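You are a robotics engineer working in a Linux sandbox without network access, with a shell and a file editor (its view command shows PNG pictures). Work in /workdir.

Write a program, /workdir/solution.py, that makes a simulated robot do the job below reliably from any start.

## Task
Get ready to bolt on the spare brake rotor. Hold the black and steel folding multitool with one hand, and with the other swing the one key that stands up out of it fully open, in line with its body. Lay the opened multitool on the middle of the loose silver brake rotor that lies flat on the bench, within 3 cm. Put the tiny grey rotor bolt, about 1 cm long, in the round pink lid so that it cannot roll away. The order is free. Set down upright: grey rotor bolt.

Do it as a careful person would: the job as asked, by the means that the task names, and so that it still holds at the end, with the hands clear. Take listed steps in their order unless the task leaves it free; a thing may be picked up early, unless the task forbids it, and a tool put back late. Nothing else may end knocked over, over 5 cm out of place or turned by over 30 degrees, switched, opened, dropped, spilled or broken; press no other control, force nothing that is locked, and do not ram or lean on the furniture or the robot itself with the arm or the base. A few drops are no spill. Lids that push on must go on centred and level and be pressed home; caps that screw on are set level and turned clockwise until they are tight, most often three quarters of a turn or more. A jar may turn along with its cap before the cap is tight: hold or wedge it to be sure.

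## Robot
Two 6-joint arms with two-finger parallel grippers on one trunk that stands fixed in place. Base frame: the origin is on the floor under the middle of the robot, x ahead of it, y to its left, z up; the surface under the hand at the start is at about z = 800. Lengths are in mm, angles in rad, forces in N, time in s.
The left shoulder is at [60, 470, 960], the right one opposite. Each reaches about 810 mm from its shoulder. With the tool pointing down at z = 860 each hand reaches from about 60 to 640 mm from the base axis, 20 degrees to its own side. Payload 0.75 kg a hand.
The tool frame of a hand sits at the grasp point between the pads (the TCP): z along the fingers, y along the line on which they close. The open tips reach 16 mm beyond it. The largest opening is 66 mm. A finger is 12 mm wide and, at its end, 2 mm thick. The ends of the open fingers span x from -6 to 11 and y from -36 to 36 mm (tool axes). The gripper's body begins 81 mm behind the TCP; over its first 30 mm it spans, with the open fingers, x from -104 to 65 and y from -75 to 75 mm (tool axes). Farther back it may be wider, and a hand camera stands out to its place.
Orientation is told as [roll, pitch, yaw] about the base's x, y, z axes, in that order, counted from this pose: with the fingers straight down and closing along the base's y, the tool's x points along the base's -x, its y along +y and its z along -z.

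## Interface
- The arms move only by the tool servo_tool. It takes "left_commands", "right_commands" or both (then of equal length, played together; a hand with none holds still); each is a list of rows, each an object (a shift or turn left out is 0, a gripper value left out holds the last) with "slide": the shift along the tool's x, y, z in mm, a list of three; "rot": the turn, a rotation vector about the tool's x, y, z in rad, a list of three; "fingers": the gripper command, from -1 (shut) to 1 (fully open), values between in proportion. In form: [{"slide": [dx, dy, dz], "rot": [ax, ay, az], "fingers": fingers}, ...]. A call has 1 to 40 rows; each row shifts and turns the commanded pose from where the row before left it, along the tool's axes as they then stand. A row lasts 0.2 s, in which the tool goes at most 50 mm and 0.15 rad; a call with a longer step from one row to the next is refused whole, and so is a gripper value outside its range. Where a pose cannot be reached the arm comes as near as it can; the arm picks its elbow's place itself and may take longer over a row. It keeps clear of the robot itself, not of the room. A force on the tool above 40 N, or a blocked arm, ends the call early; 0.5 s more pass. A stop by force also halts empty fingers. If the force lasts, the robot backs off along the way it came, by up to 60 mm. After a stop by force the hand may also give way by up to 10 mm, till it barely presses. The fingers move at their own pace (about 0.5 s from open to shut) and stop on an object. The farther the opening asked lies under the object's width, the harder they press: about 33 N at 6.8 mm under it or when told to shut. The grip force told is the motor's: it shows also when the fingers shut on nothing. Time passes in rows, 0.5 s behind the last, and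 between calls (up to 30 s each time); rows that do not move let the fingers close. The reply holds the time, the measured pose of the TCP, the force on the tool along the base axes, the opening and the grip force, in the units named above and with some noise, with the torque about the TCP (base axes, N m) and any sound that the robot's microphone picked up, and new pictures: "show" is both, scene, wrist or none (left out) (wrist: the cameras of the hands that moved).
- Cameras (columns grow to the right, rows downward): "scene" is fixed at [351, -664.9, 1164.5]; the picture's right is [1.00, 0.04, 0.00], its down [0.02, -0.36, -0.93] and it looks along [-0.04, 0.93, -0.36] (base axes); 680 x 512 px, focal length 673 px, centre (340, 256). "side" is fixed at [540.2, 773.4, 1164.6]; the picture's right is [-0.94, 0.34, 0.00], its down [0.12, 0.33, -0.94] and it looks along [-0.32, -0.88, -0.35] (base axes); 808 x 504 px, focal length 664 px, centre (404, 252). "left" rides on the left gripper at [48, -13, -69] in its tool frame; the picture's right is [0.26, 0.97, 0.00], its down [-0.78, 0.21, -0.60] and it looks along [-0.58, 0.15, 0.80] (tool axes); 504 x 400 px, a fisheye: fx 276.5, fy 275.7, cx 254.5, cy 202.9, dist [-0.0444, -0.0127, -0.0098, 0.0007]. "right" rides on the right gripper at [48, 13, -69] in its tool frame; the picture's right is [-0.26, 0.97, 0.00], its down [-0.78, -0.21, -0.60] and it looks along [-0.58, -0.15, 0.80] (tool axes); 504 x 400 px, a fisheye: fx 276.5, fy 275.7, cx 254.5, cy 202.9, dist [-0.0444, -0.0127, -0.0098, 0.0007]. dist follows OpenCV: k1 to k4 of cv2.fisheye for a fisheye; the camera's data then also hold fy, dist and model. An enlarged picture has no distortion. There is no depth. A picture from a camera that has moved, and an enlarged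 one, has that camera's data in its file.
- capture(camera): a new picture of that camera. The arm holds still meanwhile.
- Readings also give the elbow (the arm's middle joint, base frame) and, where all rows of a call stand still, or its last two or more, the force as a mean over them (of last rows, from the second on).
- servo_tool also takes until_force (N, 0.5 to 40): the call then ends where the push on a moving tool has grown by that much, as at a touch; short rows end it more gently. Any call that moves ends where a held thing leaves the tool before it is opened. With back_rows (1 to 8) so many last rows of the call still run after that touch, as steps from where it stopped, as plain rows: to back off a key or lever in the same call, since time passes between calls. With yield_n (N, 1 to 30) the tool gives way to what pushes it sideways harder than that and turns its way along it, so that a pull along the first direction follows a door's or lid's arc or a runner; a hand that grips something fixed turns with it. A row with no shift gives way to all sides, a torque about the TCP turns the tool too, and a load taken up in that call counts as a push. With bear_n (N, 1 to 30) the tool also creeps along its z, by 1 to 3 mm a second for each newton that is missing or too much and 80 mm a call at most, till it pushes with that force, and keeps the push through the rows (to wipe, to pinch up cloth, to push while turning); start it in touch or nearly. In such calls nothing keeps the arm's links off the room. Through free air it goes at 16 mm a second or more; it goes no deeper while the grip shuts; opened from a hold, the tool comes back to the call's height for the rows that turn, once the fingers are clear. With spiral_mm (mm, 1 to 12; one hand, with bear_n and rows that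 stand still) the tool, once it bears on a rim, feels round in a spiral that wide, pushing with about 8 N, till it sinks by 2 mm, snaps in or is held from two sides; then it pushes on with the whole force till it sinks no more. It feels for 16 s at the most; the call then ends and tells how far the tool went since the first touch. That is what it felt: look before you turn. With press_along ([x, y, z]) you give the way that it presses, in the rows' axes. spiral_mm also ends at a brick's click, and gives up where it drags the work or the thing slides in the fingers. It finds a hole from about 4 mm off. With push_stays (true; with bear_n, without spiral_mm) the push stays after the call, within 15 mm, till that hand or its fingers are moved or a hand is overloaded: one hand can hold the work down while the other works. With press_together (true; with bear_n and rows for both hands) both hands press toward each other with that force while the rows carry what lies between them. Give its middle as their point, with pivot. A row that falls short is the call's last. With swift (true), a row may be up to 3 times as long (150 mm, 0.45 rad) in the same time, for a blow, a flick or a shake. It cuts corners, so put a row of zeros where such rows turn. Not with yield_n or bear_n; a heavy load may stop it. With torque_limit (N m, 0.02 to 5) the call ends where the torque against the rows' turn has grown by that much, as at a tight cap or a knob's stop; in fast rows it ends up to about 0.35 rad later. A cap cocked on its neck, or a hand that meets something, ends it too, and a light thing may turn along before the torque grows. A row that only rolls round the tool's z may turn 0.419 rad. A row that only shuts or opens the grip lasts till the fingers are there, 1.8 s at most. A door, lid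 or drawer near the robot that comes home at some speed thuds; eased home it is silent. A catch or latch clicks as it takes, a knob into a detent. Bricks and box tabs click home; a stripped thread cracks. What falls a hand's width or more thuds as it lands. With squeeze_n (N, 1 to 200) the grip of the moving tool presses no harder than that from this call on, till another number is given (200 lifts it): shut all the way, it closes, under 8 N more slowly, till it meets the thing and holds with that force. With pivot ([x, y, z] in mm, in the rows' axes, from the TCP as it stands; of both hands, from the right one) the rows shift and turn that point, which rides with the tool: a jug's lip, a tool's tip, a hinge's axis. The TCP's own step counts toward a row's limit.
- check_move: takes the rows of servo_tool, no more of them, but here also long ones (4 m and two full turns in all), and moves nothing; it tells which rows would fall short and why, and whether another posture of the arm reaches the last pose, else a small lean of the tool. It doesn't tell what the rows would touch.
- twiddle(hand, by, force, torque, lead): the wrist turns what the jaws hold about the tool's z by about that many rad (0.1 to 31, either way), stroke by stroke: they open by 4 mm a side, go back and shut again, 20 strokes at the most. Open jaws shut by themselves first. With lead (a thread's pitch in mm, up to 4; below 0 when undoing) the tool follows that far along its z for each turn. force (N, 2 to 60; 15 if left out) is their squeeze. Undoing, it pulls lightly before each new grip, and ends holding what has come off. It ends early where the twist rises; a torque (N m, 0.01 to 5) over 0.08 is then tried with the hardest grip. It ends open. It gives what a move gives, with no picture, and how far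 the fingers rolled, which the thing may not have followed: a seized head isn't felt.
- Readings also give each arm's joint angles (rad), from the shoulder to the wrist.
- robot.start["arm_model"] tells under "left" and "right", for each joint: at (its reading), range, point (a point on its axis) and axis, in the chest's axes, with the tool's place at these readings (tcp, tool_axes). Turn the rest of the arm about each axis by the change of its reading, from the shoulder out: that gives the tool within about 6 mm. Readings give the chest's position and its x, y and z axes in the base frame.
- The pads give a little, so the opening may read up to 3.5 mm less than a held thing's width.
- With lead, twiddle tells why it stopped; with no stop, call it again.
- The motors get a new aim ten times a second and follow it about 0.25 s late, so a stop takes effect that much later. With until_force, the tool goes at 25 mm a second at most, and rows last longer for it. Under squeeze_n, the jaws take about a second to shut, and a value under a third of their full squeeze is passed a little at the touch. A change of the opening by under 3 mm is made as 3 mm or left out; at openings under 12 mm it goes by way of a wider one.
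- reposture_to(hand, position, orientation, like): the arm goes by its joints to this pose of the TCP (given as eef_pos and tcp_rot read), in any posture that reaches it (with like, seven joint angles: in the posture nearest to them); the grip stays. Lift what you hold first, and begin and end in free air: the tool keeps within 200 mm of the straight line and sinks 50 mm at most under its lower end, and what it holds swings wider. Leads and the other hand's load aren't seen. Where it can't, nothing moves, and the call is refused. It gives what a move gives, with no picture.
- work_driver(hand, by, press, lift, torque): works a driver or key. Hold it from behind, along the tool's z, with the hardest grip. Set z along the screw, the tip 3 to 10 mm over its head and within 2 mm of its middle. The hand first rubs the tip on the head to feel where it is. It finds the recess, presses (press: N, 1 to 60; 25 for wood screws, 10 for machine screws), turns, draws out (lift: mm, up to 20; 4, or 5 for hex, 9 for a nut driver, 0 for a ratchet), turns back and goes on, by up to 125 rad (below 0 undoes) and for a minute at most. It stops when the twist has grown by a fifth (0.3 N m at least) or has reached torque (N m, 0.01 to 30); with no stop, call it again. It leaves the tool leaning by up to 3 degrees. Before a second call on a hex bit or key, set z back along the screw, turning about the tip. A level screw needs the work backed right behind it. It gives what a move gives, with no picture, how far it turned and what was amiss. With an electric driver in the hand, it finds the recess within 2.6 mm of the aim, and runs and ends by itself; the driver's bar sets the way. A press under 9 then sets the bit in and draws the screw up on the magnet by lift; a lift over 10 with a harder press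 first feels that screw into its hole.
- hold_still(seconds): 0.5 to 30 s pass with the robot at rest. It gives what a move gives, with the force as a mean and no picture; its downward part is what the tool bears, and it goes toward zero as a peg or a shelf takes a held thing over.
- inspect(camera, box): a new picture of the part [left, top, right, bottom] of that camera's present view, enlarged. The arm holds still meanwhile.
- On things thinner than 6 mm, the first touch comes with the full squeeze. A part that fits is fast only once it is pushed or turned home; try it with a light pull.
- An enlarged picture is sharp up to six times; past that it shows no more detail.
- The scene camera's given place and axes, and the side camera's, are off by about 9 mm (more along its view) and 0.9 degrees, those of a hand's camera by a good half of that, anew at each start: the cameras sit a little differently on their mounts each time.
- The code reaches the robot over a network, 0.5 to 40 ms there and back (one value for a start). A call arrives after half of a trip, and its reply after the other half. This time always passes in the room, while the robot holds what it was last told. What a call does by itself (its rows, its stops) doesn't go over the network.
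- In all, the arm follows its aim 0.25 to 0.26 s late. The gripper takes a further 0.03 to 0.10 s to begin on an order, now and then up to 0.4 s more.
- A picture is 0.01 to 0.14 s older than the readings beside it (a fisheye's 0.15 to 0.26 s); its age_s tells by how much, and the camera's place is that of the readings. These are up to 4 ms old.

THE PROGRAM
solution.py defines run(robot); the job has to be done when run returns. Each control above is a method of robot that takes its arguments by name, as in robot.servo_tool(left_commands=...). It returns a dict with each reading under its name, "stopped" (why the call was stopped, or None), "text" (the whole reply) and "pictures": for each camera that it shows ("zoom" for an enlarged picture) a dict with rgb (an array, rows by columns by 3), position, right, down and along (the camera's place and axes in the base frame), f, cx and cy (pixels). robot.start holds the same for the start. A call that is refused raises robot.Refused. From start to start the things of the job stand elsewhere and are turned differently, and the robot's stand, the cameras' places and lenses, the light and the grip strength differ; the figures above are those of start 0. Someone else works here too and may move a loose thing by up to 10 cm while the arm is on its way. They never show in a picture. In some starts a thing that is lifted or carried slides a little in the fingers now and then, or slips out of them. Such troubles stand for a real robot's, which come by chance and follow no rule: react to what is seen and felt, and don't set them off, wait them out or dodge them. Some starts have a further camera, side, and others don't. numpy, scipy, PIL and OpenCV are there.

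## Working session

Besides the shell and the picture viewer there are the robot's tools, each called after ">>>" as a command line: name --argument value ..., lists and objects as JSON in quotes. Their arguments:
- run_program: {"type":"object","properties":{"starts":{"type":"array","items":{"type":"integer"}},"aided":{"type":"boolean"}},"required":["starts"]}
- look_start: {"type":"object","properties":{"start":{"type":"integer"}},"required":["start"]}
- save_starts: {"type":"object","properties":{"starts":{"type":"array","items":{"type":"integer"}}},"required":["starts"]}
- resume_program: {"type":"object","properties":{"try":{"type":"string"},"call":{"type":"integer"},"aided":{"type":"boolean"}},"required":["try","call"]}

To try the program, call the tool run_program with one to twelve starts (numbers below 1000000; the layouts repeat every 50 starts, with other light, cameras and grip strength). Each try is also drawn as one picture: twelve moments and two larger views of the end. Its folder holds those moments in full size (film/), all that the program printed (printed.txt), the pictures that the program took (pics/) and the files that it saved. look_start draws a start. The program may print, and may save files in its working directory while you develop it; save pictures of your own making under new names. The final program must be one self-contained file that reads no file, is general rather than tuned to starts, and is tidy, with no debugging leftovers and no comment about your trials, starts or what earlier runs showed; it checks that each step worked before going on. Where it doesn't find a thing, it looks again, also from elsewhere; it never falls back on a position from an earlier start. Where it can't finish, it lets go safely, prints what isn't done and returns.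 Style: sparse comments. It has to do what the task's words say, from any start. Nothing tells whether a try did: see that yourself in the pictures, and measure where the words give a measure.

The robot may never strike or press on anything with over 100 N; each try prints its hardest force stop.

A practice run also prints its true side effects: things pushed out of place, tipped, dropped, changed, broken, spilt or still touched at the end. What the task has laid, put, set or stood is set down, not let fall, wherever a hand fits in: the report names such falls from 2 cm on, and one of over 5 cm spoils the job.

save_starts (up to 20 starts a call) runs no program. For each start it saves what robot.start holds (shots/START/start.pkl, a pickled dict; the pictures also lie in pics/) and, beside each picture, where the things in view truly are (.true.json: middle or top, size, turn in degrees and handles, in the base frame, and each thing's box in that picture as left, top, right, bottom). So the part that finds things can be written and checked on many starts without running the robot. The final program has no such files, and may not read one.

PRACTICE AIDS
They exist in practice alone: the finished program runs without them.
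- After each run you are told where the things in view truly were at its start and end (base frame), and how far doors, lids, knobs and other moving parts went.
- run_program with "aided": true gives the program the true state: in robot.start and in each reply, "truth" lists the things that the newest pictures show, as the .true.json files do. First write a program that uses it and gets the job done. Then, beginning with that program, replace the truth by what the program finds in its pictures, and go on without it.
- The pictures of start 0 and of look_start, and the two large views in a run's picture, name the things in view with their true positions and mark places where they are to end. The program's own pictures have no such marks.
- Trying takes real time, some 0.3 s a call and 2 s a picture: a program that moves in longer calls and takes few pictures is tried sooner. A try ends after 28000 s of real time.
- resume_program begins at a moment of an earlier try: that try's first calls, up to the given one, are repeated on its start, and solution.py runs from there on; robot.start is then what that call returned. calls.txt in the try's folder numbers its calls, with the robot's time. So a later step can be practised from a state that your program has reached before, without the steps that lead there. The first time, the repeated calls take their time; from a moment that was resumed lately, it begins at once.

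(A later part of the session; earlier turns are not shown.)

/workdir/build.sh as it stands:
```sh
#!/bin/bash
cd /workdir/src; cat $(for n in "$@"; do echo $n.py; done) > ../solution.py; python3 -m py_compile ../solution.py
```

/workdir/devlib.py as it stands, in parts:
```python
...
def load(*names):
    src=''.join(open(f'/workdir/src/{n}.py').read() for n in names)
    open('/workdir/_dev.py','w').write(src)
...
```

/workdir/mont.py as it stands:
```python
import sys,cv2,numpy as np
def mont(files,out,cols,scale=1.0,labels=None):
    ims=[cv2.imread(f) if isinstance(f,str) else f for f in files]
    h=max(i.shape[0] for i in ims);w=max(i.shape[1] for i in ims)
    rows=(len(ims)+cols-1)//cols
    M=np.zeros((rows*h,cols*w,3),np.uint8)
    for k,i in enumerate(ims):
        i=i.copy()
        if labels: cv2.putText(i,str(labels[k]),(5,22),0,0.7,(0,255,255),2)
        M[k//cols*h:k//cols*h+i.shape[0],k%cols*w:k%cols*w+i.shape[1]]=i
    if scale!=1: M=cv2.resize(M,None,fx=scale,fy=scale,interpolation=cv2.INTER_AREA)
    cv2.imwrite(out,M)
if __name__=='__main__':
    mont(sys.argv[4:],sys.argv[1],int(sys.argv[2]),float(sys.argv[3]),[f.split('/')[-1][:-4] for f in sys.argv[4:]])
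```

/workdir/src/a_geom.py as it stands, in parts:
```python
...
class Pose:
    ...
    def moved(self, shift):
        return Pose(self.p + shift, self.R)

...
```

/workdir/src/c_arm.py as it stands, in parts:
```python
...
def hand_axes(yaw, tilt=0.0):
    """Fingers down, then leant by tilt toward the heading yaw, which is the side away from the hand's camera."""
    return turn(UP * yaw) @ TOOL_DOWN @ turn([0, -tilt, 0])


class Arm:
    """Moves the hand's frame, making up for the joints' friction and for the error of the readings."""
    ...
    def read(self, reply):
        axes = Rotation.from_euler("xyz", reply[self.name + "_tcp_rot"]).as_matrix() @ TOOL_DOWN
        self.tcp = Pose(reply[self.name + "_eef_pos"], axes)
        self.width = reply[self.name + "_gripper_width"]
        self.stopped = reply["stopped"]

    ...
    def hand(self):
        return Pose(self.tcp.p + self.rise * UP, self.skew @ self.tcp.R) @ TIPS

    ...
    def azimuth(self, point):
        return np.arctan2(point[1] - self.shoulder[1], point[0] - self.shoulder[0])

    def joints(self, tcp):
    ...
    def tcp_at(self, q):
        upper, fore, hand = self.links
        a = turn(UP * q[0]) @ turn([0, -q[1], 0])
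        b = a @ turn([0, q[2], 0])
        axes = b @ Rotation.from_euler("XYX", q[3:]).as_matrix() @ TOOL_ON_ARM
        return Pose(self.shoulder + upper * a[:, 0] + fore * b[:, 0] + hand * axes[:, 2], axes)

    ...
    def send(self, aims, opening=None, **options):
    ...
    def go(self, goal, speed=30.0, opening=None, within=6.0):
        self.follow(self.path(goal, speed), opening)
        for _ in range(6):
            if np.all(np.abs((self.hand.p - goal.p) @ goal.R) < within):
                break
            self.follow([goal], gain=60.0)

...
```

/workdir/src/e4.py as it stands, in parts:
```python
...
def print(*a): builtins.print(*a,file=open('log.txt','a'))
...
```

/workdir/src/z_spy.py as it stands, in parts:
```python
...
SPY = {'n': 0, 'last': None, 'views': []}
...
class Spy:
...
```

```bash
cd /workdir && cut -c1-260 runs/009_start0/log.txt | head -150
```

```text
   #1 r t2.4 n9 at [ 329.1 -299.2  999. ] err [-0.9  0.8 -1. ] F [12.1  8.1  4. ] w 66.0 0.0 lag [-1 21  8 -5 -7 -2] 
   #2 l t7.5 n23 at [481.4  85.1 953.5] err [ 1.4  0.1 -2.5] F [-15.5   6.9  -0.1] w 66.0 0.0 lag [  2 -12  -7  -2  -2   3] 
   #3 l t9.2 n6 at [478.7  25.3 895.9] err [-1.3  0.3 -0.1] F [-13.9  10.9   1.4] w 40.0 0.0 lag [ -4 -12  -6  -2 -12  -2] 
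   #4 l t10.2 n2 at [478.8  25.4 894.1] err [-1.2  0.4 -1.9] F [15.2 -9.9 -2.2] w 40.0 0.0 lag [ -4  19   4   6 -10   0] 
   #5 l t11.2 n2 at [480.4  25.1 895.5] err [ 0.4  0.1 -0.5] F [-2.7  2.3 -4.9] w 40.0 0.0 lag [-1 18 -9  9 -5 -6] 
LEFT -90 45 0.02145939017233981 [-0.6  0.7  1.1 -0.8  0.9  1.4]
  right 90 45 0.29 every row is in reach
  right 90 35 0.62 every row is in reach
  right 90 25 0.97 every row is in reach
  right 90 15 1.35 right hand would fall short: row 1 (row 1: the arm is stretched; short by 12.0 mm and 0.052 rad; no clear posture reaches the last pose from here; it does with the tool turned by [0.192, -0.175, -0.052] rad about the base axes)
   #13 l t12.9 n6 at [480.9  85.8 949.9] err [ 0.9  0.8 -6.1] F [ 1.  -0.7 -8. ] w 40.0 0.1 lag [-1 34  0  9 -4 -6] 
   #14 l t14.7 n6 at [477.9  25.6 893.1] err [-2.1  0.6 -2.9] F [-12.2  10.9   1.5] w 40.0 0.1 lag [ -1 -12  -6   3  -8  -3] 
   #15 l t15.6 n2 at [480.   23.  898.7] err [-0.  -2.   2.7] F [ 14.4 -11.1  -3.5] w 40.0 0.0 lag [ 2 29 -3 -1 -5  1] 
   #16 l t16.5 n2 at [479.9  24.7 898.1] err [-0.1 -0.3  2.1] F [ 0.4 -1.2  3.5] w 40.0 0.0 lag [  2 -15   5   6  -3   1] 
   #17 l t17.4 n2 at [478.9  25.5 893.6] err [-1.1  0.5 -2.4] F [-8.1  6.7  2.1] w 40.0 0.0 lag [  0 -14  -2   7  -3   2] 
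   #18 l t18.3 n2 at [480.1  26.  893.9] err [ 0.1  1.  -2.1] F [-4.2  1.8 -6.7] w 40.0 0.0 lag [ 2 23 -7  3  0  4] 
   #19 l t19.2 n2 at [480.3  25.5 895. ] err [ 0.3  0.5 -1. ] F [ 5.7 -3.  -6.4] w 40.0 0.1 lag [ 0 29 -8 -4  1  4] 
   #20 l t20.1 n2 at [480.3  23.6 898.9] err [ 0.3 -1.4  2.9] F [ 18.5 -14.7  -2.4] w 40.0 0.1 lag [ 2 26 -6  2  3 -3] 
LEFT -90 35 0.3302772309583377 [-0.7  0.7  0.9 -0.6  1.   1.2]
  right 90 45 0.29 every row is in reach
  right 90 35 0.62 every row is in reach
  right 90 25 0.97 every row is in reach
  right 90 15 1.35 right hand would fall short: row 1 (row 1: the arm is stretched; short by 12.0 mm and 0.052 rad; no clear posture reaches the last pose from here; it does with the tool turned by [0.192, -0.175, -0.052] rad about the base axes)
   #28 l t28.5 n39 at [480.1  85.2 955.5] err [ 0.1  0.2 -0.5] F [ 8.3 -6.5 -4.3] w 40.0 0.1 lag [ 1 28 -1  5  2 -9] 
   #29 l t30.2 n6 at [479.6  26.6 893.7] err [-0.4  1.6 -2.3] F [-15.5  13.6   1.1] w 40.0 0.0 lag [ -4 -14 -14   7  -1  -8] 
   #30 l t31.1 n2 at [481.7  24.7 895.3] err [ 1.7 -0.3 -0.7] F [-17.2  13.4  -2.1] w 40.0 0.0 lag [-5 -8 -4  8  0 -6] 
   #31 l t32.0 n2 at [480.   24.5 895.2] err [-0.  -0.5 -0.8] F [ 15.9 -13.7  -3.2] w 40.0 0.1 lag [-3 32  5  4 -5 -5] 
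   #32 l t33.0 n2 at [480.3  25.4 895.7] err [ 0.3  0.4 -0.3] F [ 13.9 -11.8  -2.3] w 40.0 0.0 lag [-2 34  7  7 -9 -7] 
   #33 l t33.9 n2 at [480.5  25.5 896.6] err [0.5 0.5 0.6] F [ 21.4 -14.9  -1. ] w 40.0 0.1 lag [-5 30  2  6 -4 -5] 
   #34 l t34.8 n2 at [479.3  24.3 896.3] err [-0.7 -0.7  0.3] F [-17.1  14.   -2.2] w 40.0 0.1 lag [ -3 -10  -6   6   1  -1] 
   #35 l t35.7 n2 at [479.3  24.4 896.2] err [-0.7 -0.6  0.2] F [-7.9  5.7  0.6] w 40.0 0.0 lag [  1 -10  -5   4  -1   4] 
LEFT 90 -30 0.42677499525546114 [-0.7  0.7  0.9 -0.5  1.1 -2.1]
  right 90 45 0.29 every row is in reach
  right 90 35 0.62 every row is in reach
  right 90 25 0.97 every row is in reach
  right 90 15 1.35 right hand would fall short: row 1 (row 1: the arm is stretched; short by 12.0 mm and 0.052 rad; no clear posture reaches the last pose from here; it does with the tool turned by [0.192, -0.175, -0.052] rad about the base axes)
   #43 l t37.5 n6 at [480.6  85.4 955.8] err [ 0.6  0.4 -0.2] F [-0.2 -0.6 -8. ] w 40.0 0.1 lag [ -3  30  -9  13   3 -10] 
   #44 l t39.2 n6 at [481.3  25.3 895.5] err [ 1.3  0.3 -0.5] F [-17.7  16.2  -2.4] w 40.0 0.0 lag [-4 -7 -4 10 -5  0] 
   #45 l t40.1 n2 at [479.2  23.3 895.5] err [-0.8 -1.7 -0.5] F [ 5.  -5.1 -5.3] w 40.0 0.1 lag [ 0 32  7  0 -4  5] 
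   #46 l t41.0 n2 at [478.   24.9 895.4] err [-2.  -0.1 -0.6] F [-0.5 -0.9 -6.1] w 40.0 0.0 lag [ 1 34  9  1 -7  1] 
   #47 l t41.9 n2 at [479.3  25.2 897. ] err [-0.7  0.2  1. ] F [-3.1  2.5 -6.2] w 40.0 0.1 lag [  1  36  17   2 -16  -5] 
   #48 l t42.8 n2 at [480.5  25.7 896.8] err [0.5 0.7 0.8] F [ 13.1 -11.8  -0.6] w 40.0 0.1 lag [ -2  36  20   5 -20  -1] 
   #49 l t43.8 n2 at [480.4  24.6 897.2] err [ 0.4 -0.4  1.2] F [11.  -9.4 -1.9] w 40.0 0.0 lag [  1  35  22   2 -18   2] 
   #50 l t44.7 n2 at [479.4  25.9 891.8] err [-0.6  0.9 -4.2] F [ 7.4 -5.1  5.6] w 40.0 0.1 lag [-1 -1  9  3 -4  0] 
LEFT 90 -20 0.7818960503861717 [-0.7  0.6  0.7 -0.3  1.3 -2.2]
  right 90 45 0.29 every row is in reach
  right 90 35 0.62 every row is in reach
  right 90 25 0.97 every row is in reach
  right 90 15 1.35 right hand would fall short: row 1 (row 1: the arm is stretched; short by 12.0 mm and 0.052 rad; no clear posture reaches the last pose from here; it does with the tool turned by [0.192, -0.175, -0.052] rad about the base axes)
   #58 l t49.5 n21 at [ 328.7  301.  1004.1] err [-1.3  1.   4.1] F [10.8 -7.2 -0.1] w 40.0 0.1 lag [-4 10 -2 13  9 -6] 
   #59 r t52.2 n11 at [ 379.8 -199.4  907. ] err [-0.2  0.6 -3. ] F [-11.2 -10.3  -0.3] w 66.0 0.0 lag [  3 -12 -10  -6  -1  -3] 
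settle
   #60 r t53.7 n5 at [ 379.5 -200.5  849. ] err [-0.5 -0.5 -1. ] F [1.3 2.6 6.1] w 66.0 0.0 lag [ -1 -11   8  -6  -5   5] 
   #61 r t54.6 n2 at [ 379.5 -200.5  847.7] err [-0.5 -0.5 -2.3] F [12.1 11.2 -2.6] w 66.0 0.1 lag [-2 23  4 -1  1  6] 
   #62 r t55.5 n2 at [ 379.3 -199.7  849.3] err [-0.7  0.3 -0.7] F [-1.5 -0.2 -9.1] w 66.0 0.1 lag [-2 25 -9 -5  3  8] 
   #63 r t56.4 n2 at [ 379.4 -199.6  849.5] err [-0.6  0.4 -0.5] F [13.2 12.  -4. ] w 66.0 0.1 lag [ -1  25   5 -10   0   8] 
   #64 r t57.3 n2 at [ 380.1 -200.1  849.8] err [ 0.1 -0.1 -0.2] F [ 3.2  0.8 -9.3] w 66.0 0.1 lag [ 2 27 -7 -7  1 -1] 
step
   #65 r t58.5 n3 at [ 382.3 -204.6  838.8] err [-1.   0.9 -0.2] F [2.  2.2 5.9] w 66.0 0.1 lag [ -6 -10   7  -2  -3  -7] 
   #66 r t59.4 n2 at [ 382.7 -206.1  837.7] err [-0.6 -0.6 -1.3] F [ 7.9  7.2 -4.5] w 66.0 0.1 lag [-5 29  5 -2 -3 -2] 
   #67 r t60.3 n2 at [ 384.8 -204.5  840.4] err [1.5 1.  1.4] F [ 4.4  2.5 -6.9] w 66.0 0.2 lag [ 3 28 -2 -2 -4  4] 
   #68 r t61.2 n2 at [ 384.6 -204.4  840.2] err [1.3 1.1 1.2] F [14.3 11.6 -4.9] w 66.0 0.0 lag [ 3 28  9 -5 -4 -2] 
   #69 r t62.1 n2 at [ 383.7 -205.3  839.6] err [0.4 0.3 0.6] F [6.  5.6 1.5] w 66.0 0.1 lag [ 3  5  9 -8  2  7] 
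   #70 r t63.0 n2 at [ 382.6 -205.8  838.4] err [-0.7 -0.3 -0.6] F [0.1 0.5 5.2] w 66.0 0.1 lag [ 2 -9  8 -8  1  8] 
   #71 r t64.0 n2 at [ 384.4 -206.4  838.9] err [ 1.1 -0.9 -0.1] F [ 0.   1.  -6.5] w 66.0 0.1 lag [-1 30 -1 -4 -6  8] 
step
   #72 r t65.1 n3 at [ 376.6 -199.3  851.5] err [-0.5 -1.1 -1. ] F [ 1.3 -0.7 -9.9] w 66.0 0.1 lag [ 5 30 -4 -7  0  8] 
   #73 r t66.0 n2 at [ 376.9 -197.9  852.7] err [-0.2  0.2  0.2] F [ 1.7 -0.7 -8.5] w 66.0 0.1 lag [ 4 28 -5 -8 -3  2] 
step
   #74 r t67.1 n3 at [ 382.  -195.   850.7] err [-0.6 -0.6 -0.3] F [-12.1  -9.9  -0.1] w 66.0 0.2 lag [ -4 -11  -9  -2   3   4] 
   #75 r t68.0 n2 at [ 382.7 -194.3  851. ] err [ 0.2  0.2 -0.1] F [-9.5 -7.7  2. ] w 66.0 0.1 lag [ -3 -11  -9  -5   5   5] 
step
   #76 r t69.1 n3 at [ 382.9 -197.9  846.7] err [ 0.3  0.2 -0.3] F [1.7 2.7 6. ] w 66.0 0.1 lag [ -4 -10  10  -5  -3   1] 
step
   #77 r t70.3 n3 at [ 387.2 -211.1  855. ] err [-1.4  0.1 -0.5] F [12.9 11.2 -5.6] w 66.0 0.1 lag [-7 30  9 -2  1 -4] 
   #78 r t71.2 n2 at [ 389.3 -210.9  858. ] err [0.7 0.3 2.5] F [-0.3 -0.1 -7.6] w 66.0 0.0 lag [-6 24 -7 -2 -5  0] 
   #79 r t72.2 n2 at [ 388.2 -210.   856.4] err [-0.4  1.2  0.9] F [1.2 0.8 5.8] w 66.0 0.0 lag [  1 -12   9  -6  -4   4] 
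   #80 r t73.1 n2 at [ 388.  -212.8  854.7] err [-0.6 -1.6 -0.8] F [-1.7 -2.   3.7] w 66.0 0.1 lag [ -4 -12   5  -6   2   3] 
   #81 r t74.0 n2 at [ 389.2 -210.9  855.8] err [0.6 0.3 0.3] F [-12.  -10.3  -0.6] w 66.0 0.0 lag [ 2 -9 -2 -2 -4  5] 
   #82 r t74.9 n2 at [ 389.9 -209.5  856.1] err [1.4 1.7 0.6] F [12.5  7.7 -3.3] w 66.0 0.1 lag [ 2 29 14 -5 -7  7] 
   #83 r t75.8 n2 at [ 388.5 -211.1  855. ] err [-0.1  0.1 -0.5] F [13.4 12.  -3. ] w 66.0 0.1 lag [ 1 31 14 -8 -7  9] 
step
   #84 r t76.9 n3 at [ 378.2 -199.1  848.9] err [ 0.2 -1.3 -1.3] F [-1.4 -2.3  4.3] w 66.0 0.1 lag [ 3 -8 11 -4 -5  6] 
   #85 r t77.8 n2 at [ 379.6 -196.8  850.9] err [1.6 1.  0.6] F [-1.4 -1.8 -8.8] w 66.0 0.1 lag [ 2 31  0 -2  0  2] 
   #86 r t78.8 n2 at [ 379.3 -198.2  850.7] err [ 1.2 -0.4  0.4] F [12.1 11.8 -5.1] w 66.0 0.1 lag [-2 29 11 -2  3  0] 
   #87 r t79.7 n2 at [ 377.9 -197.3  850.7] err [-0.1  0.5  0.4] F [-4.9 -4.8  1.3] w 66.0 0.0 lag [  2 -10  -1  -4   3   1] 
   #88 r t80.6 n2 at [ 377.2 -198.   850.2] err [-0.8 -0.2 -0. ] F [-10.5  -9.8  -0.1] w 66.0 0.1 lag [ -1 -10  -2  -2   0   0] 
   #89 r t81.5 n2 at [ 378.3 -197.8  850.1] err [ 0.2  0.  -0.1] F [-11.7  -9.3   2.6] w 66.0 0.1 lag [-1 -7  2 -5 -9  4] 
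   #90 r t84.2 n11 at [ 538.1 -150.1  907.1] err [-1.9 -0.1 -2.9] F [-14.7  -8.4   0.2] w 66.0 0.0 lag [ -1  -5  -3 -14 -11   8] 
settle
   #91 r t85.7 n5 at [ 539.4 -150.3  850. ] err [-0.6 -0.3  0. ] F [3.1 1.2 7.4] w 66.0 0.0 lag [  3  -7   9 -15 -11   8] 
   #92 r t86.7 n2 at [ 539.7 -150.   849.3] err [-0.3 -0.  -0.7] F [-12.4  -9.    2.6] w 66.0 0.1 lag [ 2 -7 -6 -8 -5  4] 
   #93 r t87.6 n2 at [ 538.9 -148.5  849.2] err [-1.1  1.5 -0.8] F [-10.9  -6.6   1.8] w 66.0 0.0 lag [ -1  -6  -6 -22   3  16] 
   #94 r t88.5 n2 at [ 537.9 -150.4  848.1] err [-2.1 -0.4 -1.9] F [-0.7 -0.6 -8.8] w 66.0 0.2 lag [ -2  30  -7 -23  -5  20] 
   #95 r t89.4 n2 at [ 539.9 -150.7  849.3] err [-0.1 -0.7 -0.7] F [ 4.1  2.5 -6.3] w 66.0 0.1 lag [ -3  31  -7 -11  -8   8] 
   #96 r t90.3 n2 at [ 539.7 -150.3  849.9] err [-0.3 -0.3 -0.1] F [-0.7  0.5 -7.1] w 66.0 0.1 lag [ -4  30  -7   0 -10  -6] 
step
   #97 r t91.4 n3 at [ 534.4 -151.6  840.2] err [-0.8  0.3  1.5] F [2.4 0.7 6.3] w 66.0 0.1 lag [  4 -13  -1 -25   3  23] 
   #98 r t92.3 n2 at [ 534.3 -151.6  837.1] err [-0.9  0.2 -1.5] F [-13.8 -10.9   1.3] w 66.0 0.0 lag [  2 -10 -10 -19   4  18] 
   #99 r t93.2 n2 at [ 535.7 -150.9  840.3] err [0.5 1.  1.6] F [-2.9 -0.7 -7.9] w 66.0 0.0 lag [ -4  31  -2 -18  -6  15] 
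   #100 r t94.2 n2 at [ 537.8 -151.9  841.2] err [ 2.6 -0.   2.5] F [10.2  6.  -3.8] w 66.0 0.1 lag [-3 31 10 -4 -9 -2] 
   #101 r t95.1 n2 at [ 535.8 -151.6  839.5] err [0.6 0.2 0.9] F [15.2  9.9 -4.2] w 66.0 0.1 lag [  2  31  11  -7 -10   5] 
   #102 r t96.0 n2 at [ 534.4 -151.   838.3] err [-0.8  0.8 -0.3] F [12.7  7.4 -2.6] w 66.0 0.1 lag [  2  21   7 -18  -5  15] 
   #103 r t96.9 n2 at [ 534.5 -151.3  838.4] err [-0.7  0.6 -0.2] F [-9.  -6.   0.8] w 66.0 0.0 lag [ -5  -3  -7 -20   1  11] 
step
   #104 r t98.0 n3 at [ 537.3 -149.6  848.9] err [-0.4 -0.6 -2. ] F [ 0.6 -1.2 -9.7] w 66.0 0.0 lag [ 1 34 -6 -8 -2  4] 
   #105 r t98.9 n2 at [ 538.3 -149.8  850.5] err [ 0.6 -0.9 -0.4] F [-1.2  0.  -9. ] w 66.0 0.1 lag [ -2  34  -4 -14  -8   9] 
   #106 r t99.8 n2 at [ 538.7 -150.   850.9] err [ 0.9 -1.1  0.1] F [11.5  7.1 -5.4] w 66.0 0.1 lag [  3  35   9 -14  -8   8] 
   #107 r t100.8 n2 at [ 538.2 -149.3  851. ] err [ 0.4 -0.4  0.2] F [12.2  6.7 -6.5] w 66.0 0.0 lag [ 3 35 10 -9 -9  4] 
   #108 r t101.7 n2 at [ 537.4 -148.3  851.5] err [-0.4  0.6  0.7] F [12.5  7.9 -6.2] w 66.0 0.1 lag [  0  34  10  -1 -11  -4] 
   #109 r t102.6 n2 at [ 536.8 -148.3  849.6] err [-0.9  0.7 -1.3] F [2.  1.  6.4] w 66.0 0.1 lag [ -5 -10   3  -2   1  -6] 
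   #110 r t103.5 n2 at [ 536.6 -147.7  850.9] err [-1.2  1.3  0. ] F [-14.7  -7.5   0.7] w 66.0 0.0 lag [-6 -6 -4 -9 -6 -2] 
step
   #111 r t104.6 n3 at [ 542.4 -153.4  860.1] err [-0.4 -0.6 -1.8] F [-1.4  0.9 -9.3] w 66.0 0.1 lag [ -3  36  -6 -18  -1  14] 
   #112 r t105.5 n2 at [ 543.1 -153.2  861.9] err [ 0.4 -0.4 -0. ] F [  0.7  -0.8 -10.3] w 66.0 0.1 lag [  2  37  -2 -18  -6  17] 
   #113 r t106.4 n2 at [ 543.9 -152.6  863.8] err [1.2 0.2 1.8] F [16.6  9.3 -5.6] w 66.0 0.1 lag [  3  35   7 -17  -5  17] 
   #114 r t107.4 n2 at [ 542.7 -151.8  862.4] err [-0.   1.   0.5] F [ 0.1 -0.5  5.2] w 66.0 0.1 lag [  2 -10   9 -21  -6  20] 
   #115 r t108.3 n2 at [ 542.7 -153.5  861.7] err [-0.1 -0.7 -0.2] F [ 6.5  5.8 -0.1] w 66.0 0.0 lag [ -3  17  11 -17 -13   8] 
   #116 r t109.2 n2 at [ 543.1 -152.9  862.7] err [ 0.4 -0.1  0.7] F [17.3 11.  -5. ] w 66.0 0.1 lag [  2  34   9 -10  -7   1] 
   #117 r t110.1 n2 at [ 542.6 -152.5  860.7] err [-0.2  0.3 -1.2] F [-14.8  -8.7   1.5] w 66.0 0.1 lag [ -4  -8  -3 -13  -4   7] 
step
   #118 r t111.2 n3 at [ 542.8 -150.4  850.3] err [-0.1 -1.5 -0.6] F [-13.7 -10.    2.7] w 66.0 0.1 lag [  4  -8  -3 -18 -13  17] 
   #119 r t112.1 n2 at [ 544.8 -148.4  852.1] err [1.9 0.5 1.2] F [4.7 0.7 4.3] w 66.0 0.0 lag [  4  -4   2 -14  -1  14] 
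   #120 r t113.0 n2 at [ 543.2 -147.8  851.4] err [0.3 1.1 0.5] F [-5.7 -3.   0.9] w 66.0 0.0 lag [  4  -2  -2 -19   1  16] 
   #121 r t114.0 n2 at [ 542.4 -149.4  850.1] err [-0.5 -0.5 -0.8] F [ 9.3  7.9 -4.1] w 66.0 0.1 lag [ -2  30  10 -24  -5  21] 
   #122 r t114.9 n2 at [ 542.2 -149.5  849.8] err [-0.7 -0.6 -1.1] F [17.2  9.8 -4.8] w 66.0 0.1 lag [  4  34   7 -26  -4  22] 
   #123 r t115.8 n2 at [ 542.4 -149.4  850.3] err [-0.5 -0.5 -0.6] F [ 6.   2.8 -6.2] w 66.0 0.1 lag [  2  34  -4 -11  -5   6] 
   #124 r t116.7 n2 at [ 542.5 -148.6  851. ] err [-0.4  0.3  0.1] F [-6.1 -1.7 -1.8] w 66.0 0.1 lag [ -4  11  -5 -12  -4   7] 
step
   #125 r t117.8 n3 at [ 543.5 -153.   840.6] err [-1.  -0.3 -0.6] F [-0.5  1.2  6.1] w 66.0 0.0 lag [ -4  -8   7 -15  -9  11] 
   #126 r t118.7 n2 at [ 544.  -153.1  840.7] err [-0.5 -0.4 -0.5] F [-13.   -7.4   2.1] w 66.0 0.1 lag [ -2  -8  -6 -26 -11  23] 
   #127 r t119.6 n2 at [ 545.3 -152.8  841.3] err [ 0.8 -0.1  0.1] F [-14.  -10.    2.7] w 66.0 0.1 lag [  2  -7  -2 -15 -12  11] 
   #128 r t120.5 n2 at [ 544.8 -152.2  841.9] err [0.2 0.5 0.6] F [15.8 12.  -6.1] w 66.0 0.0 lag [-4 33  4 -8 -4  1] 
   #129 r t121.5 n2 at [ 544.  -152.3  840.3] err [-0.6  0.4 -0.9] F [-14.8  -8.8   2.6] w 66.0 0.0 lag [ -4  -6  -5 -12  -1   3] 
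   #130 r t122.4 n2 at [ 545.1 -152.2  842.4] err [0.6 0.5 1.2] F [-3.1  0.  -7.4] w 66.0 0.0 lag [ -4  33   1 -17  -8  13] 
   #131 r t123.3 n2 at [ 545.9 -153.   842.3] err [ 1.4 -0.4  1.1] F [17.2 10.6 -4.7] w 66.0 0.0 lag [ -3  33   8 -15  -8  10] 
step
   #132 r t124.4 n3 at [ 541.8 -149.   849. ] err [0.4 0.9 0.1] F [16.   9.1 -7. ] w 66.0 0.1 lag [  2  33   5 -18   5  14] 
   #133 r t125.3 n2 at [ 540.5 -151.2  847.6] err [-0.8 -1.4 -1.3] F [ 4.8  3.  -8.5] w 66.0 0.2 lag [ -1  33  -3 -23   1  17] 
   #134 r t126.2 n2 at [ 541.5 -151.   848.4] err [ 0.2 -1.1 -0.4] F [-4.1 -3.1 -1. ] w 66.0 0.0 lag [  2   6  -6 -13  -4   6] 
   #135 r t127.2 n2 at [ 540.4 -150.   849. ] err [-1.  -0.2  0.1] F [-13.7  -9.9   0.8] w 66.0 0.0 lag [  2  -7  -3 -16  -9  11] 
   #136 r t128.1 n2 at [ 541.1 -149.5  849.4] err [-0.2  0.4  0.6] F [0.3 0.  5.4] w 66.0 0.2 lag [  3  -8   6 -23  -9  17] 
   #137 r t129.0 n2 at [ 541.1 -149.4  849.2] err [-0.2  0.5  0.4] F [0.4 1.7 5.4] w 66.0 0.0 lag [  3  -8   7 -29 -10  23] 
   #138 r t129.9 n2 at [ 542.1 -150.5  848.8] err [ 0.8 -0.6 -0.1] F [ 0.9 -1.1  5.5] w 66.0 0.0 lag [  2  -8   4 -13  -3  12] 
```

View /workdir/runs/009_start0/film.png

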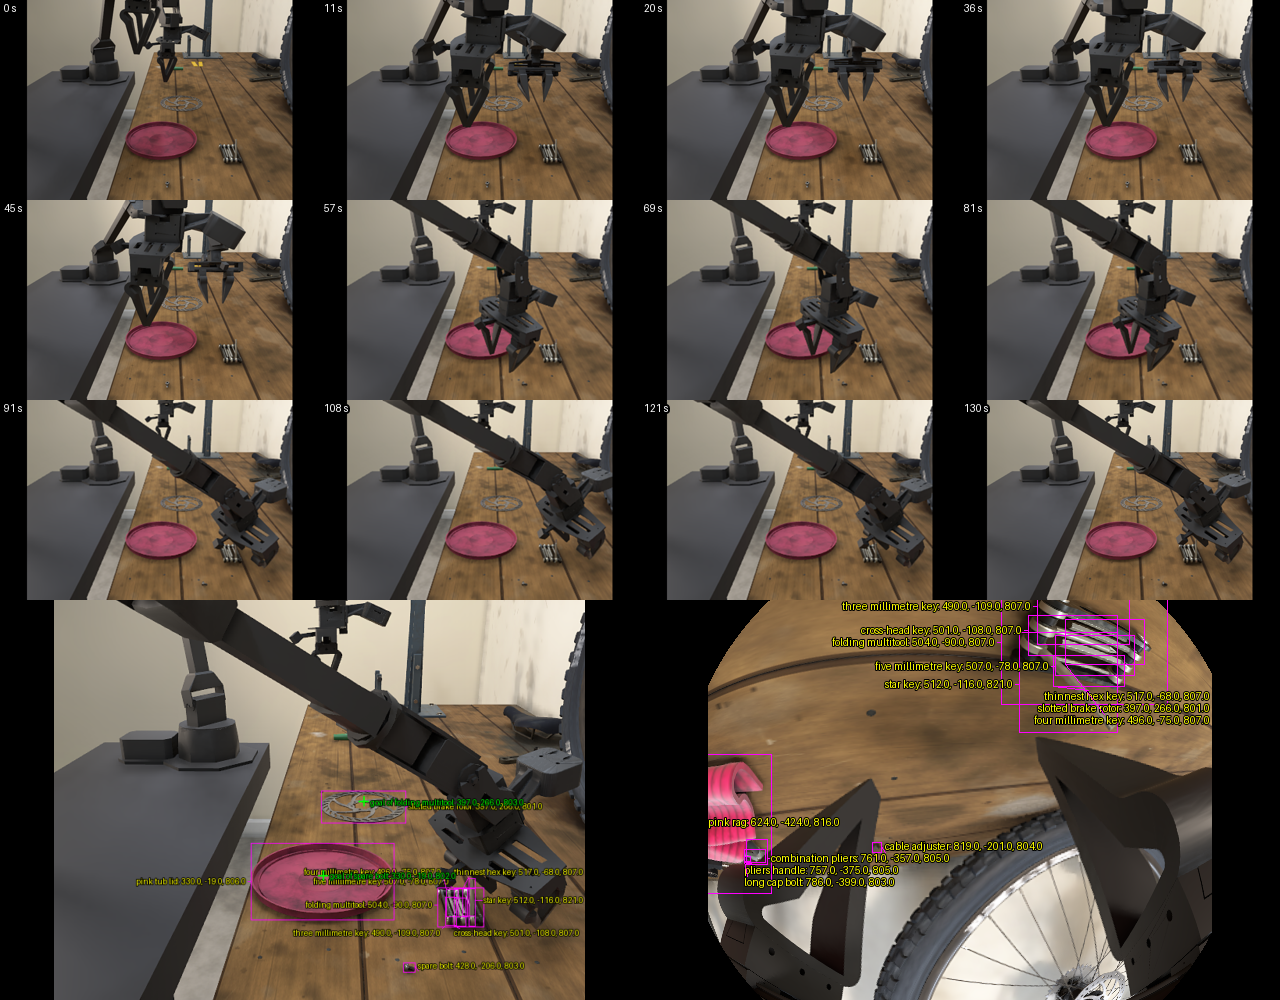

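```bash
cd /workdir && ls runs/009_start0/pics | head -40; head -c 1500 runs/009_start0/calls.txt; python3 - <<'E'
from devlib import *
T,log=pickle.load(open('runs/007_start0/log.pkl','rb'))
for tag,h,r,z in log[:4]:
    print(r[h+'_eef_pos'],r[h+'_tcp_rot'],r[h+'_joint angles'],list(z['position']),list(z['along']))
print(log[0][2]['text'])
E
```

```text
000_left.json
000_left.png
000_right.json
000_right.png
000_scene.json
000_scene.png
000_side.json
000_side.png
007_scene.json
007_scene.png
008_side.json
008_side.png
009_left.json
009_left.png
023_scene.json
023_scene.png
024_side.json
024_side.png
025_left.json
025_left.png
040_scene.json
040_scene.png
041_side.json
041_side.png
042_left.json
042_left.png
056_scene.json
056_scene.png
057_side.json
057_side.png
058_left.json
058_left.png
1 2.4 s servo_tool
2 7.5 s servo_tool
3 9.2 s servo_tool
4 10.2 s servo_tool
5 11.2 s servo_tool
6 11.2 s capture
7 11.2 s capture
8 11.2 s capture
9 11.2 s check_move
10 11.2 s check_move
11 11.2 s check_move
12 11.2 s check_move
13 12.9 s servo_tool
14 14.7 s servo_tool
15 15.6 s servo_tool
16 16.5 s servo_tool
17 17.4 s servo_tool
18 18.3 s servo_tool
19 19.2 s servo_tool
20 20.1 s servo_tool
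21 20.1 s capture
22 20.1 s capture
23 20.2 s capture
24 20.2 s check_move
25 20.2 s check_move
26 20.2 s check_move
27 20.2 s check_move
28 28.5 s servo_tool
29 30.2 s servo_tool
30 31.1 s servo_tool
31 32.0 s servo_tool
32 33.0 s servo_tool
33 33.9 s servo_tool
34 34.8 s servo_tool
35 35.7 s servo_tool
36 35.7 s capture
37 35.7 s capture
38 35.7 s capture
39 35.8 s check_move
40 35.8 s check_move
41 35.8 s check_move
42 35.8 s check_move
43 37.5 s servo_tool
44 39.2 s servo_tool
45 40.1 s servo_tool
46 41.0 s servo_tool
47 41.9 s servo_tool
48 42.8 s servo_tool
49 43.8 s servo_tool
50 44.7 s servo_tool
51 44.7 s capture
52 44.7 s capture
53 44.7 s capture
54 44.7 s check_move
55 44.7 s check_move
56 44.7 s check_move
57 44.7 s check_move
58 49.5 s servo_tool
59 52.2 s servo_tool
60 53.7 s servo_tool
61 54.6 s servo_tool
62 55.5 s servo_tool
63 56.4 s servo_tool
64 57.3 s servo_tool
65 58.5 s servo_tool
66 59.4 s servo_tool
67 60.3 s servo_tool
68 61.2 s servo_tool
69 62.1 s servo_tool
70 63.0 s servo_tool
71 64.0 s servo_tool
72 65.1 s servo_tool
73 66.0 s servo_tool
74 67.1 s servo[397.7, 44.4, 934.5] [-0.004, -0.009, -0.899] [0.899, 0.717, 0.0, 0.897, 0.003, 1.52, 0.0] [np.float64(358.5), np.float64(75.0), np.float64(1003.0)] [np.float64(0.481), np.float64(-0.3641), np.float64(-0.7975)]
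[397.1, 43.7, 934.5] [-0.004, -0.005, -0.899] [0.901, 0.721, 0.0, 0.888, 0.003, 1.527, 0.0] [np.float64(358.0), np.float64(73.9), np.float64(1003.4)] [np.float64(0.4791), np.float64(-0.3619), np.float64(-0.7997)]
[397.2, 43.5, 934.2] [-0.004, -0.003, -0.899] [0.901, 0.724, 0.0, 0.883, 0.003, 1.532, 0.0] [np.float64(358.2), np.float64(73.7), np.float64(1003.2)] [np.float64(0.4779), np.float64(-0.3604), np.float64(-0.8011)]
[410.4, 26.9, 905.0] [-0.002, -0.007, -0.899] [0.901, 0.843, 0.0, 0.761, 0.002, 1.531, 0.0] [np.float64(371.0), np.float64(57.6), np.float64(973.5)] [np.float64(0.4806), np.float64(-0.3628), np.float64(-0.7985)]
time_s: 9.9
left_eef_pos: [397.7, 44.4, 934.5]
left_tcp_rot: [-0.004, -0.009, -0.899]
left_contact_force: [-14.3, 19.3, -4.7]
left_mean force: [-14.8, 19.24, -4.81]
left_moment: [-0.38, -0.23, 0.05]
left_gripper_width: 66.0
left_finger_force: 0.0
left_joint angles: [0.899, 0.717, 0.0, 0.897, 0.003, 1.52, 0.0]
left_elbow: [210.9, 281.0, 1147.0]
right_eef_pos: [330.4, -427.2, 959.4]
right_tcp_rot: [0.011, 0.012, 0.0]
right_contact_force: [8.0, 2.5, 1.1]
right_mean force: [7.96, 2.3, 1.69]
right_moment: [-0.09, 0.24, 0.01]
right_gripper_width: 66.0
right_finger_force: 0.0
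right_joint angles: [0.148, -0.211, 0.0, 2.145, 0.012, 1.218, 0.143]
right_elbow: [55.0, -470.8, 1266.0]
left joints allow a turn about the tool's z of: [2.967, -2.967]
chest position: [0.0, 0.0, 959.9]
chest axes: [[1.0, 0.0, 0.0], [0.0, 1.0, 0.0], [0.0, 0.0, 1.0]]
```

```bash
cd /workdir && python3 - <<'E'
from devlib import *
fs=sorted(glob.glob('runs/009_start0/film/*.png'))
ims=[cv2.resize(cv2.imread(f)[380:512,300:520],None,fx=2,fy=2,interpolation=cv2.INTER_CUBIC) for f in fs[3:9]]
mont(ims,'v/a.png',3,1,[f[-10:] for f in fs[3:9]])
E
```

```text
(no output)
```

View /workdir/v/a.png

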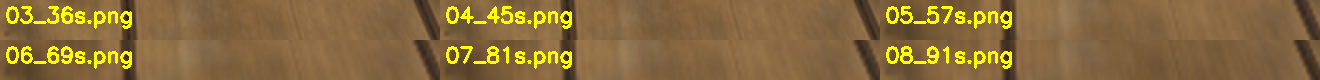

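```bash
cd /workdir && python3 - <<'E'
from devlib import *
fs=sorted(glob.glob('runs/009_start0/film/*.png'))
print(cv2.imread(fs[0]).shape)
ims=[cv2.resize(cv2.imread(f)[280:400,230:410],None,fx=2.4,fy=2.4,interpolation=cv2.INTER_CUBIC) for f in fs[3:9]]
mont(ims,'v/a.png',3,1,[f[-10:] for f in fs[3:9]])
E
```

```text
(400, 640, 3)
```

View /workdir/v/a.png

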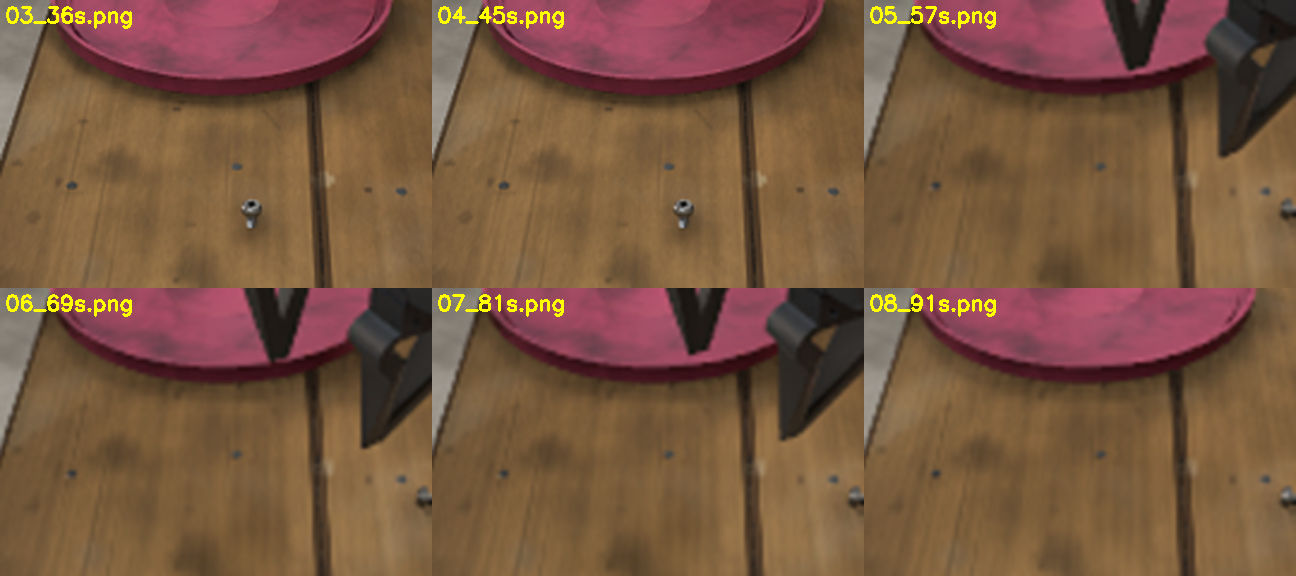

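```bash
cd /workdir && cat > src/e6.py <<'E'
Arm.send = _send
def run(robot):
    robot = Spy(robot)
    R = Arm(robot, 'right')
    c = [480, -330, 900]
    g = Pose(c, hand_axes(R.azimuth(c), 0.5)); R.go(g.moved([0, 0, 60])); R.go(g)
    q0 = R.joints(R.tcp); a0 = R.aim; h0 = R.hand; j0 = np.array(SPY['last']['right_joint angles'])
    def show(tag):
        r = SPY['last']
        log(tag, 'cmd', (1000 * (R.joints(R.aim) - q0)).round().astype(int), 'ik', (1000 * (R.joints(R.tcp) - q0)).round().astype(int), 'read', (1000 * (np.array(r['right_joint angles']) - j0)).round().astype(int)[[0,1,3,4,5,6]], 'p', (R.hand.p - h0.p) @ h0.R)
    for i in range(8):
        R.send([R.aim] * 2); show('hold2')
    for i in range(3):
        R.read(robot.hold_still(seconds=2)); show('still')
    for i in range(4):
        R.send([R.aim] * 10); show('hold10')
    for i in list(range(12)) + list(range(12, -8, -1)):
        R.send([a0.moved(a0.R[:, 1] * 0.4 * i)] * 2); show(f'y{0.4*i:.1f}')
    q = R.joints(R.aim)
    for i in list(range(10)):
        R.send([R.tcp_at(q + [0, -0.002 * i, 0, 0, 0, 0])] * 2); show(f'lift')
    q = R.joints(R.aim)
    for i in list(range(10)):
        R.send([R.tcp_at(q + [0, 0.04 * (i % 2), 0, 0, 0, 0])] * 2); show(f'flip')
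E
./build.sh a_geom b_view c_arm z_spy e6
```

```text
(no output)
```

>>> run_program --starts '[0]' --aided true

```text
start 0: the program ran to its end; ended at 77 s after 69 calls; force stops 0; side effects: none; picture: runs/010_start0/film.png
truly, at the start (base frame, mm): folding multitool middle [504.0, -90.0, 807.0], turned -90.0 degrees; star key middle [512.0, -116.0, 821.0], turned to 70.0 degrees (shut 0.0, open 180.0); slotted brake rotor middle [397.0, 266.0, 801.0], turned 16.0 degrees; spare bolt middle [350.0, -213.0, 805.0], turned -108.0 degrees; pink lid top [330.0, -19.0, 802.0], turned -109.0 degrees; pink tub lid middle [330.0, -19.0, 806.0], turned -109.0 degrees; four millimetre key middle [496.0, -75.0, 807.0], turned to -0.0 degrees (shut 0.0, open 180.0); five millimetre key middle [507.0, -78.0, 807.0], turned to -0.0 degrees (shut 0.0, open 180.0); thinnest hex key middle [517.0, -68.0, 807.0], turned to -0.0 degrees (shut 0.0, open 180.0); three millimetre key middle [490.0, -109.0, 807.0], turned to -0.0 degrees (shut 0.0, open 180.0); cross-head key middle [501.0, -108.0, 807.0], turned to -0.0 degrees (shut 0.0, open 180.0)
truly, at the end (base frame, mm): folding multitool middle [504.0, -90.0, 807.0], turned -90.0 degrees; star key middle [512.0, -116.0, 821.0], turned to 70.0 degrees (shut 0.0, open 180.0); slotted brake rotor middle [397.0, 266.0, 801.0], turned 16.0 degrees; spare bolt middle [350.0, -213.0, 805.0], turned -108.0 degrees; pink lid top [330.0, -19.0, 802.0], turned -109.0 degrees; pink tub lid middle [330.0, -19.0, 806.0], turned -109.0 degrees; pink rag middle [624.0, -424.0, 816.0], its own corners [[625.0, -274.0, 803.0], [603.0, -524.0, 803.0], [605.0, -567.0, 806.0], [737.0, -359.0, 808.0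]], 38% lying open; three millimetre key middle [490.0, -109.0, 807.0], turned to -0.0 degrees (shut 0.0, open 180.0); cross-head key middle [501.0, -108.0, 807.0], turned to -0.0 degrees (shut 0.0, open 180.0); four millimetre key middle [496.0, -75.0, 807.0], turned to -0.0 degrees (shut 0.0, open 180.0); five millimetre key middle [507.0, -78.0, 807.0], turned to -0.0 degrees (shut 0.0, open 180.0); thinnest hex key middle [517.0, -68.0, 807.0], turned to -0.0 degrees (shut 0.0, open 180.0); combination pliers middle [761.0, -357.0, 805.0], turned -173.0 degrees; pliers handle middle [757.0, -375.0, 805.0], turned to 0.0 degrees (shut 0.0, open 32.0); headset top cap middle [762.0, -445.0, 803.0], turned -90.0 degrees; long cap bolt middle [786.0, -399.0, 803.0], turned -167.0 degrees
truly, parts that move: star key turns from 0 (shut) to 180 (open) degrees: 70 at the start, 70 to 70 on the way, 70 at the end; four millimetre key turns from 0 (shut) to 180 (open) degrees: -0 at the start, -0 to -0 on the way, -0 at the end; five millimetre key turns from 0 (shut) to 180 (open) degrees: -0 at the start, -0 to -0 on the way, -0 at the end; thinnest hex key turns from 0 (shut) to 180 (open) degrees: -0 at the start, -0 to -0 on the way, -0 at the end; three millimetre key turns from 0 (shut) to 180 (open) degrees: -0 at the start, -0 to -0 on the way, -0 at the end; cross-head key turns from 0 (shut) to 180 (open) degrees: -0 at the start, -0 to -0 on the way, -0 at the end; pliers handle turns from 0 (shut) to 32 (open) degrees: 0 at the start, 0 to 0 on the way, 0 at the end
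```

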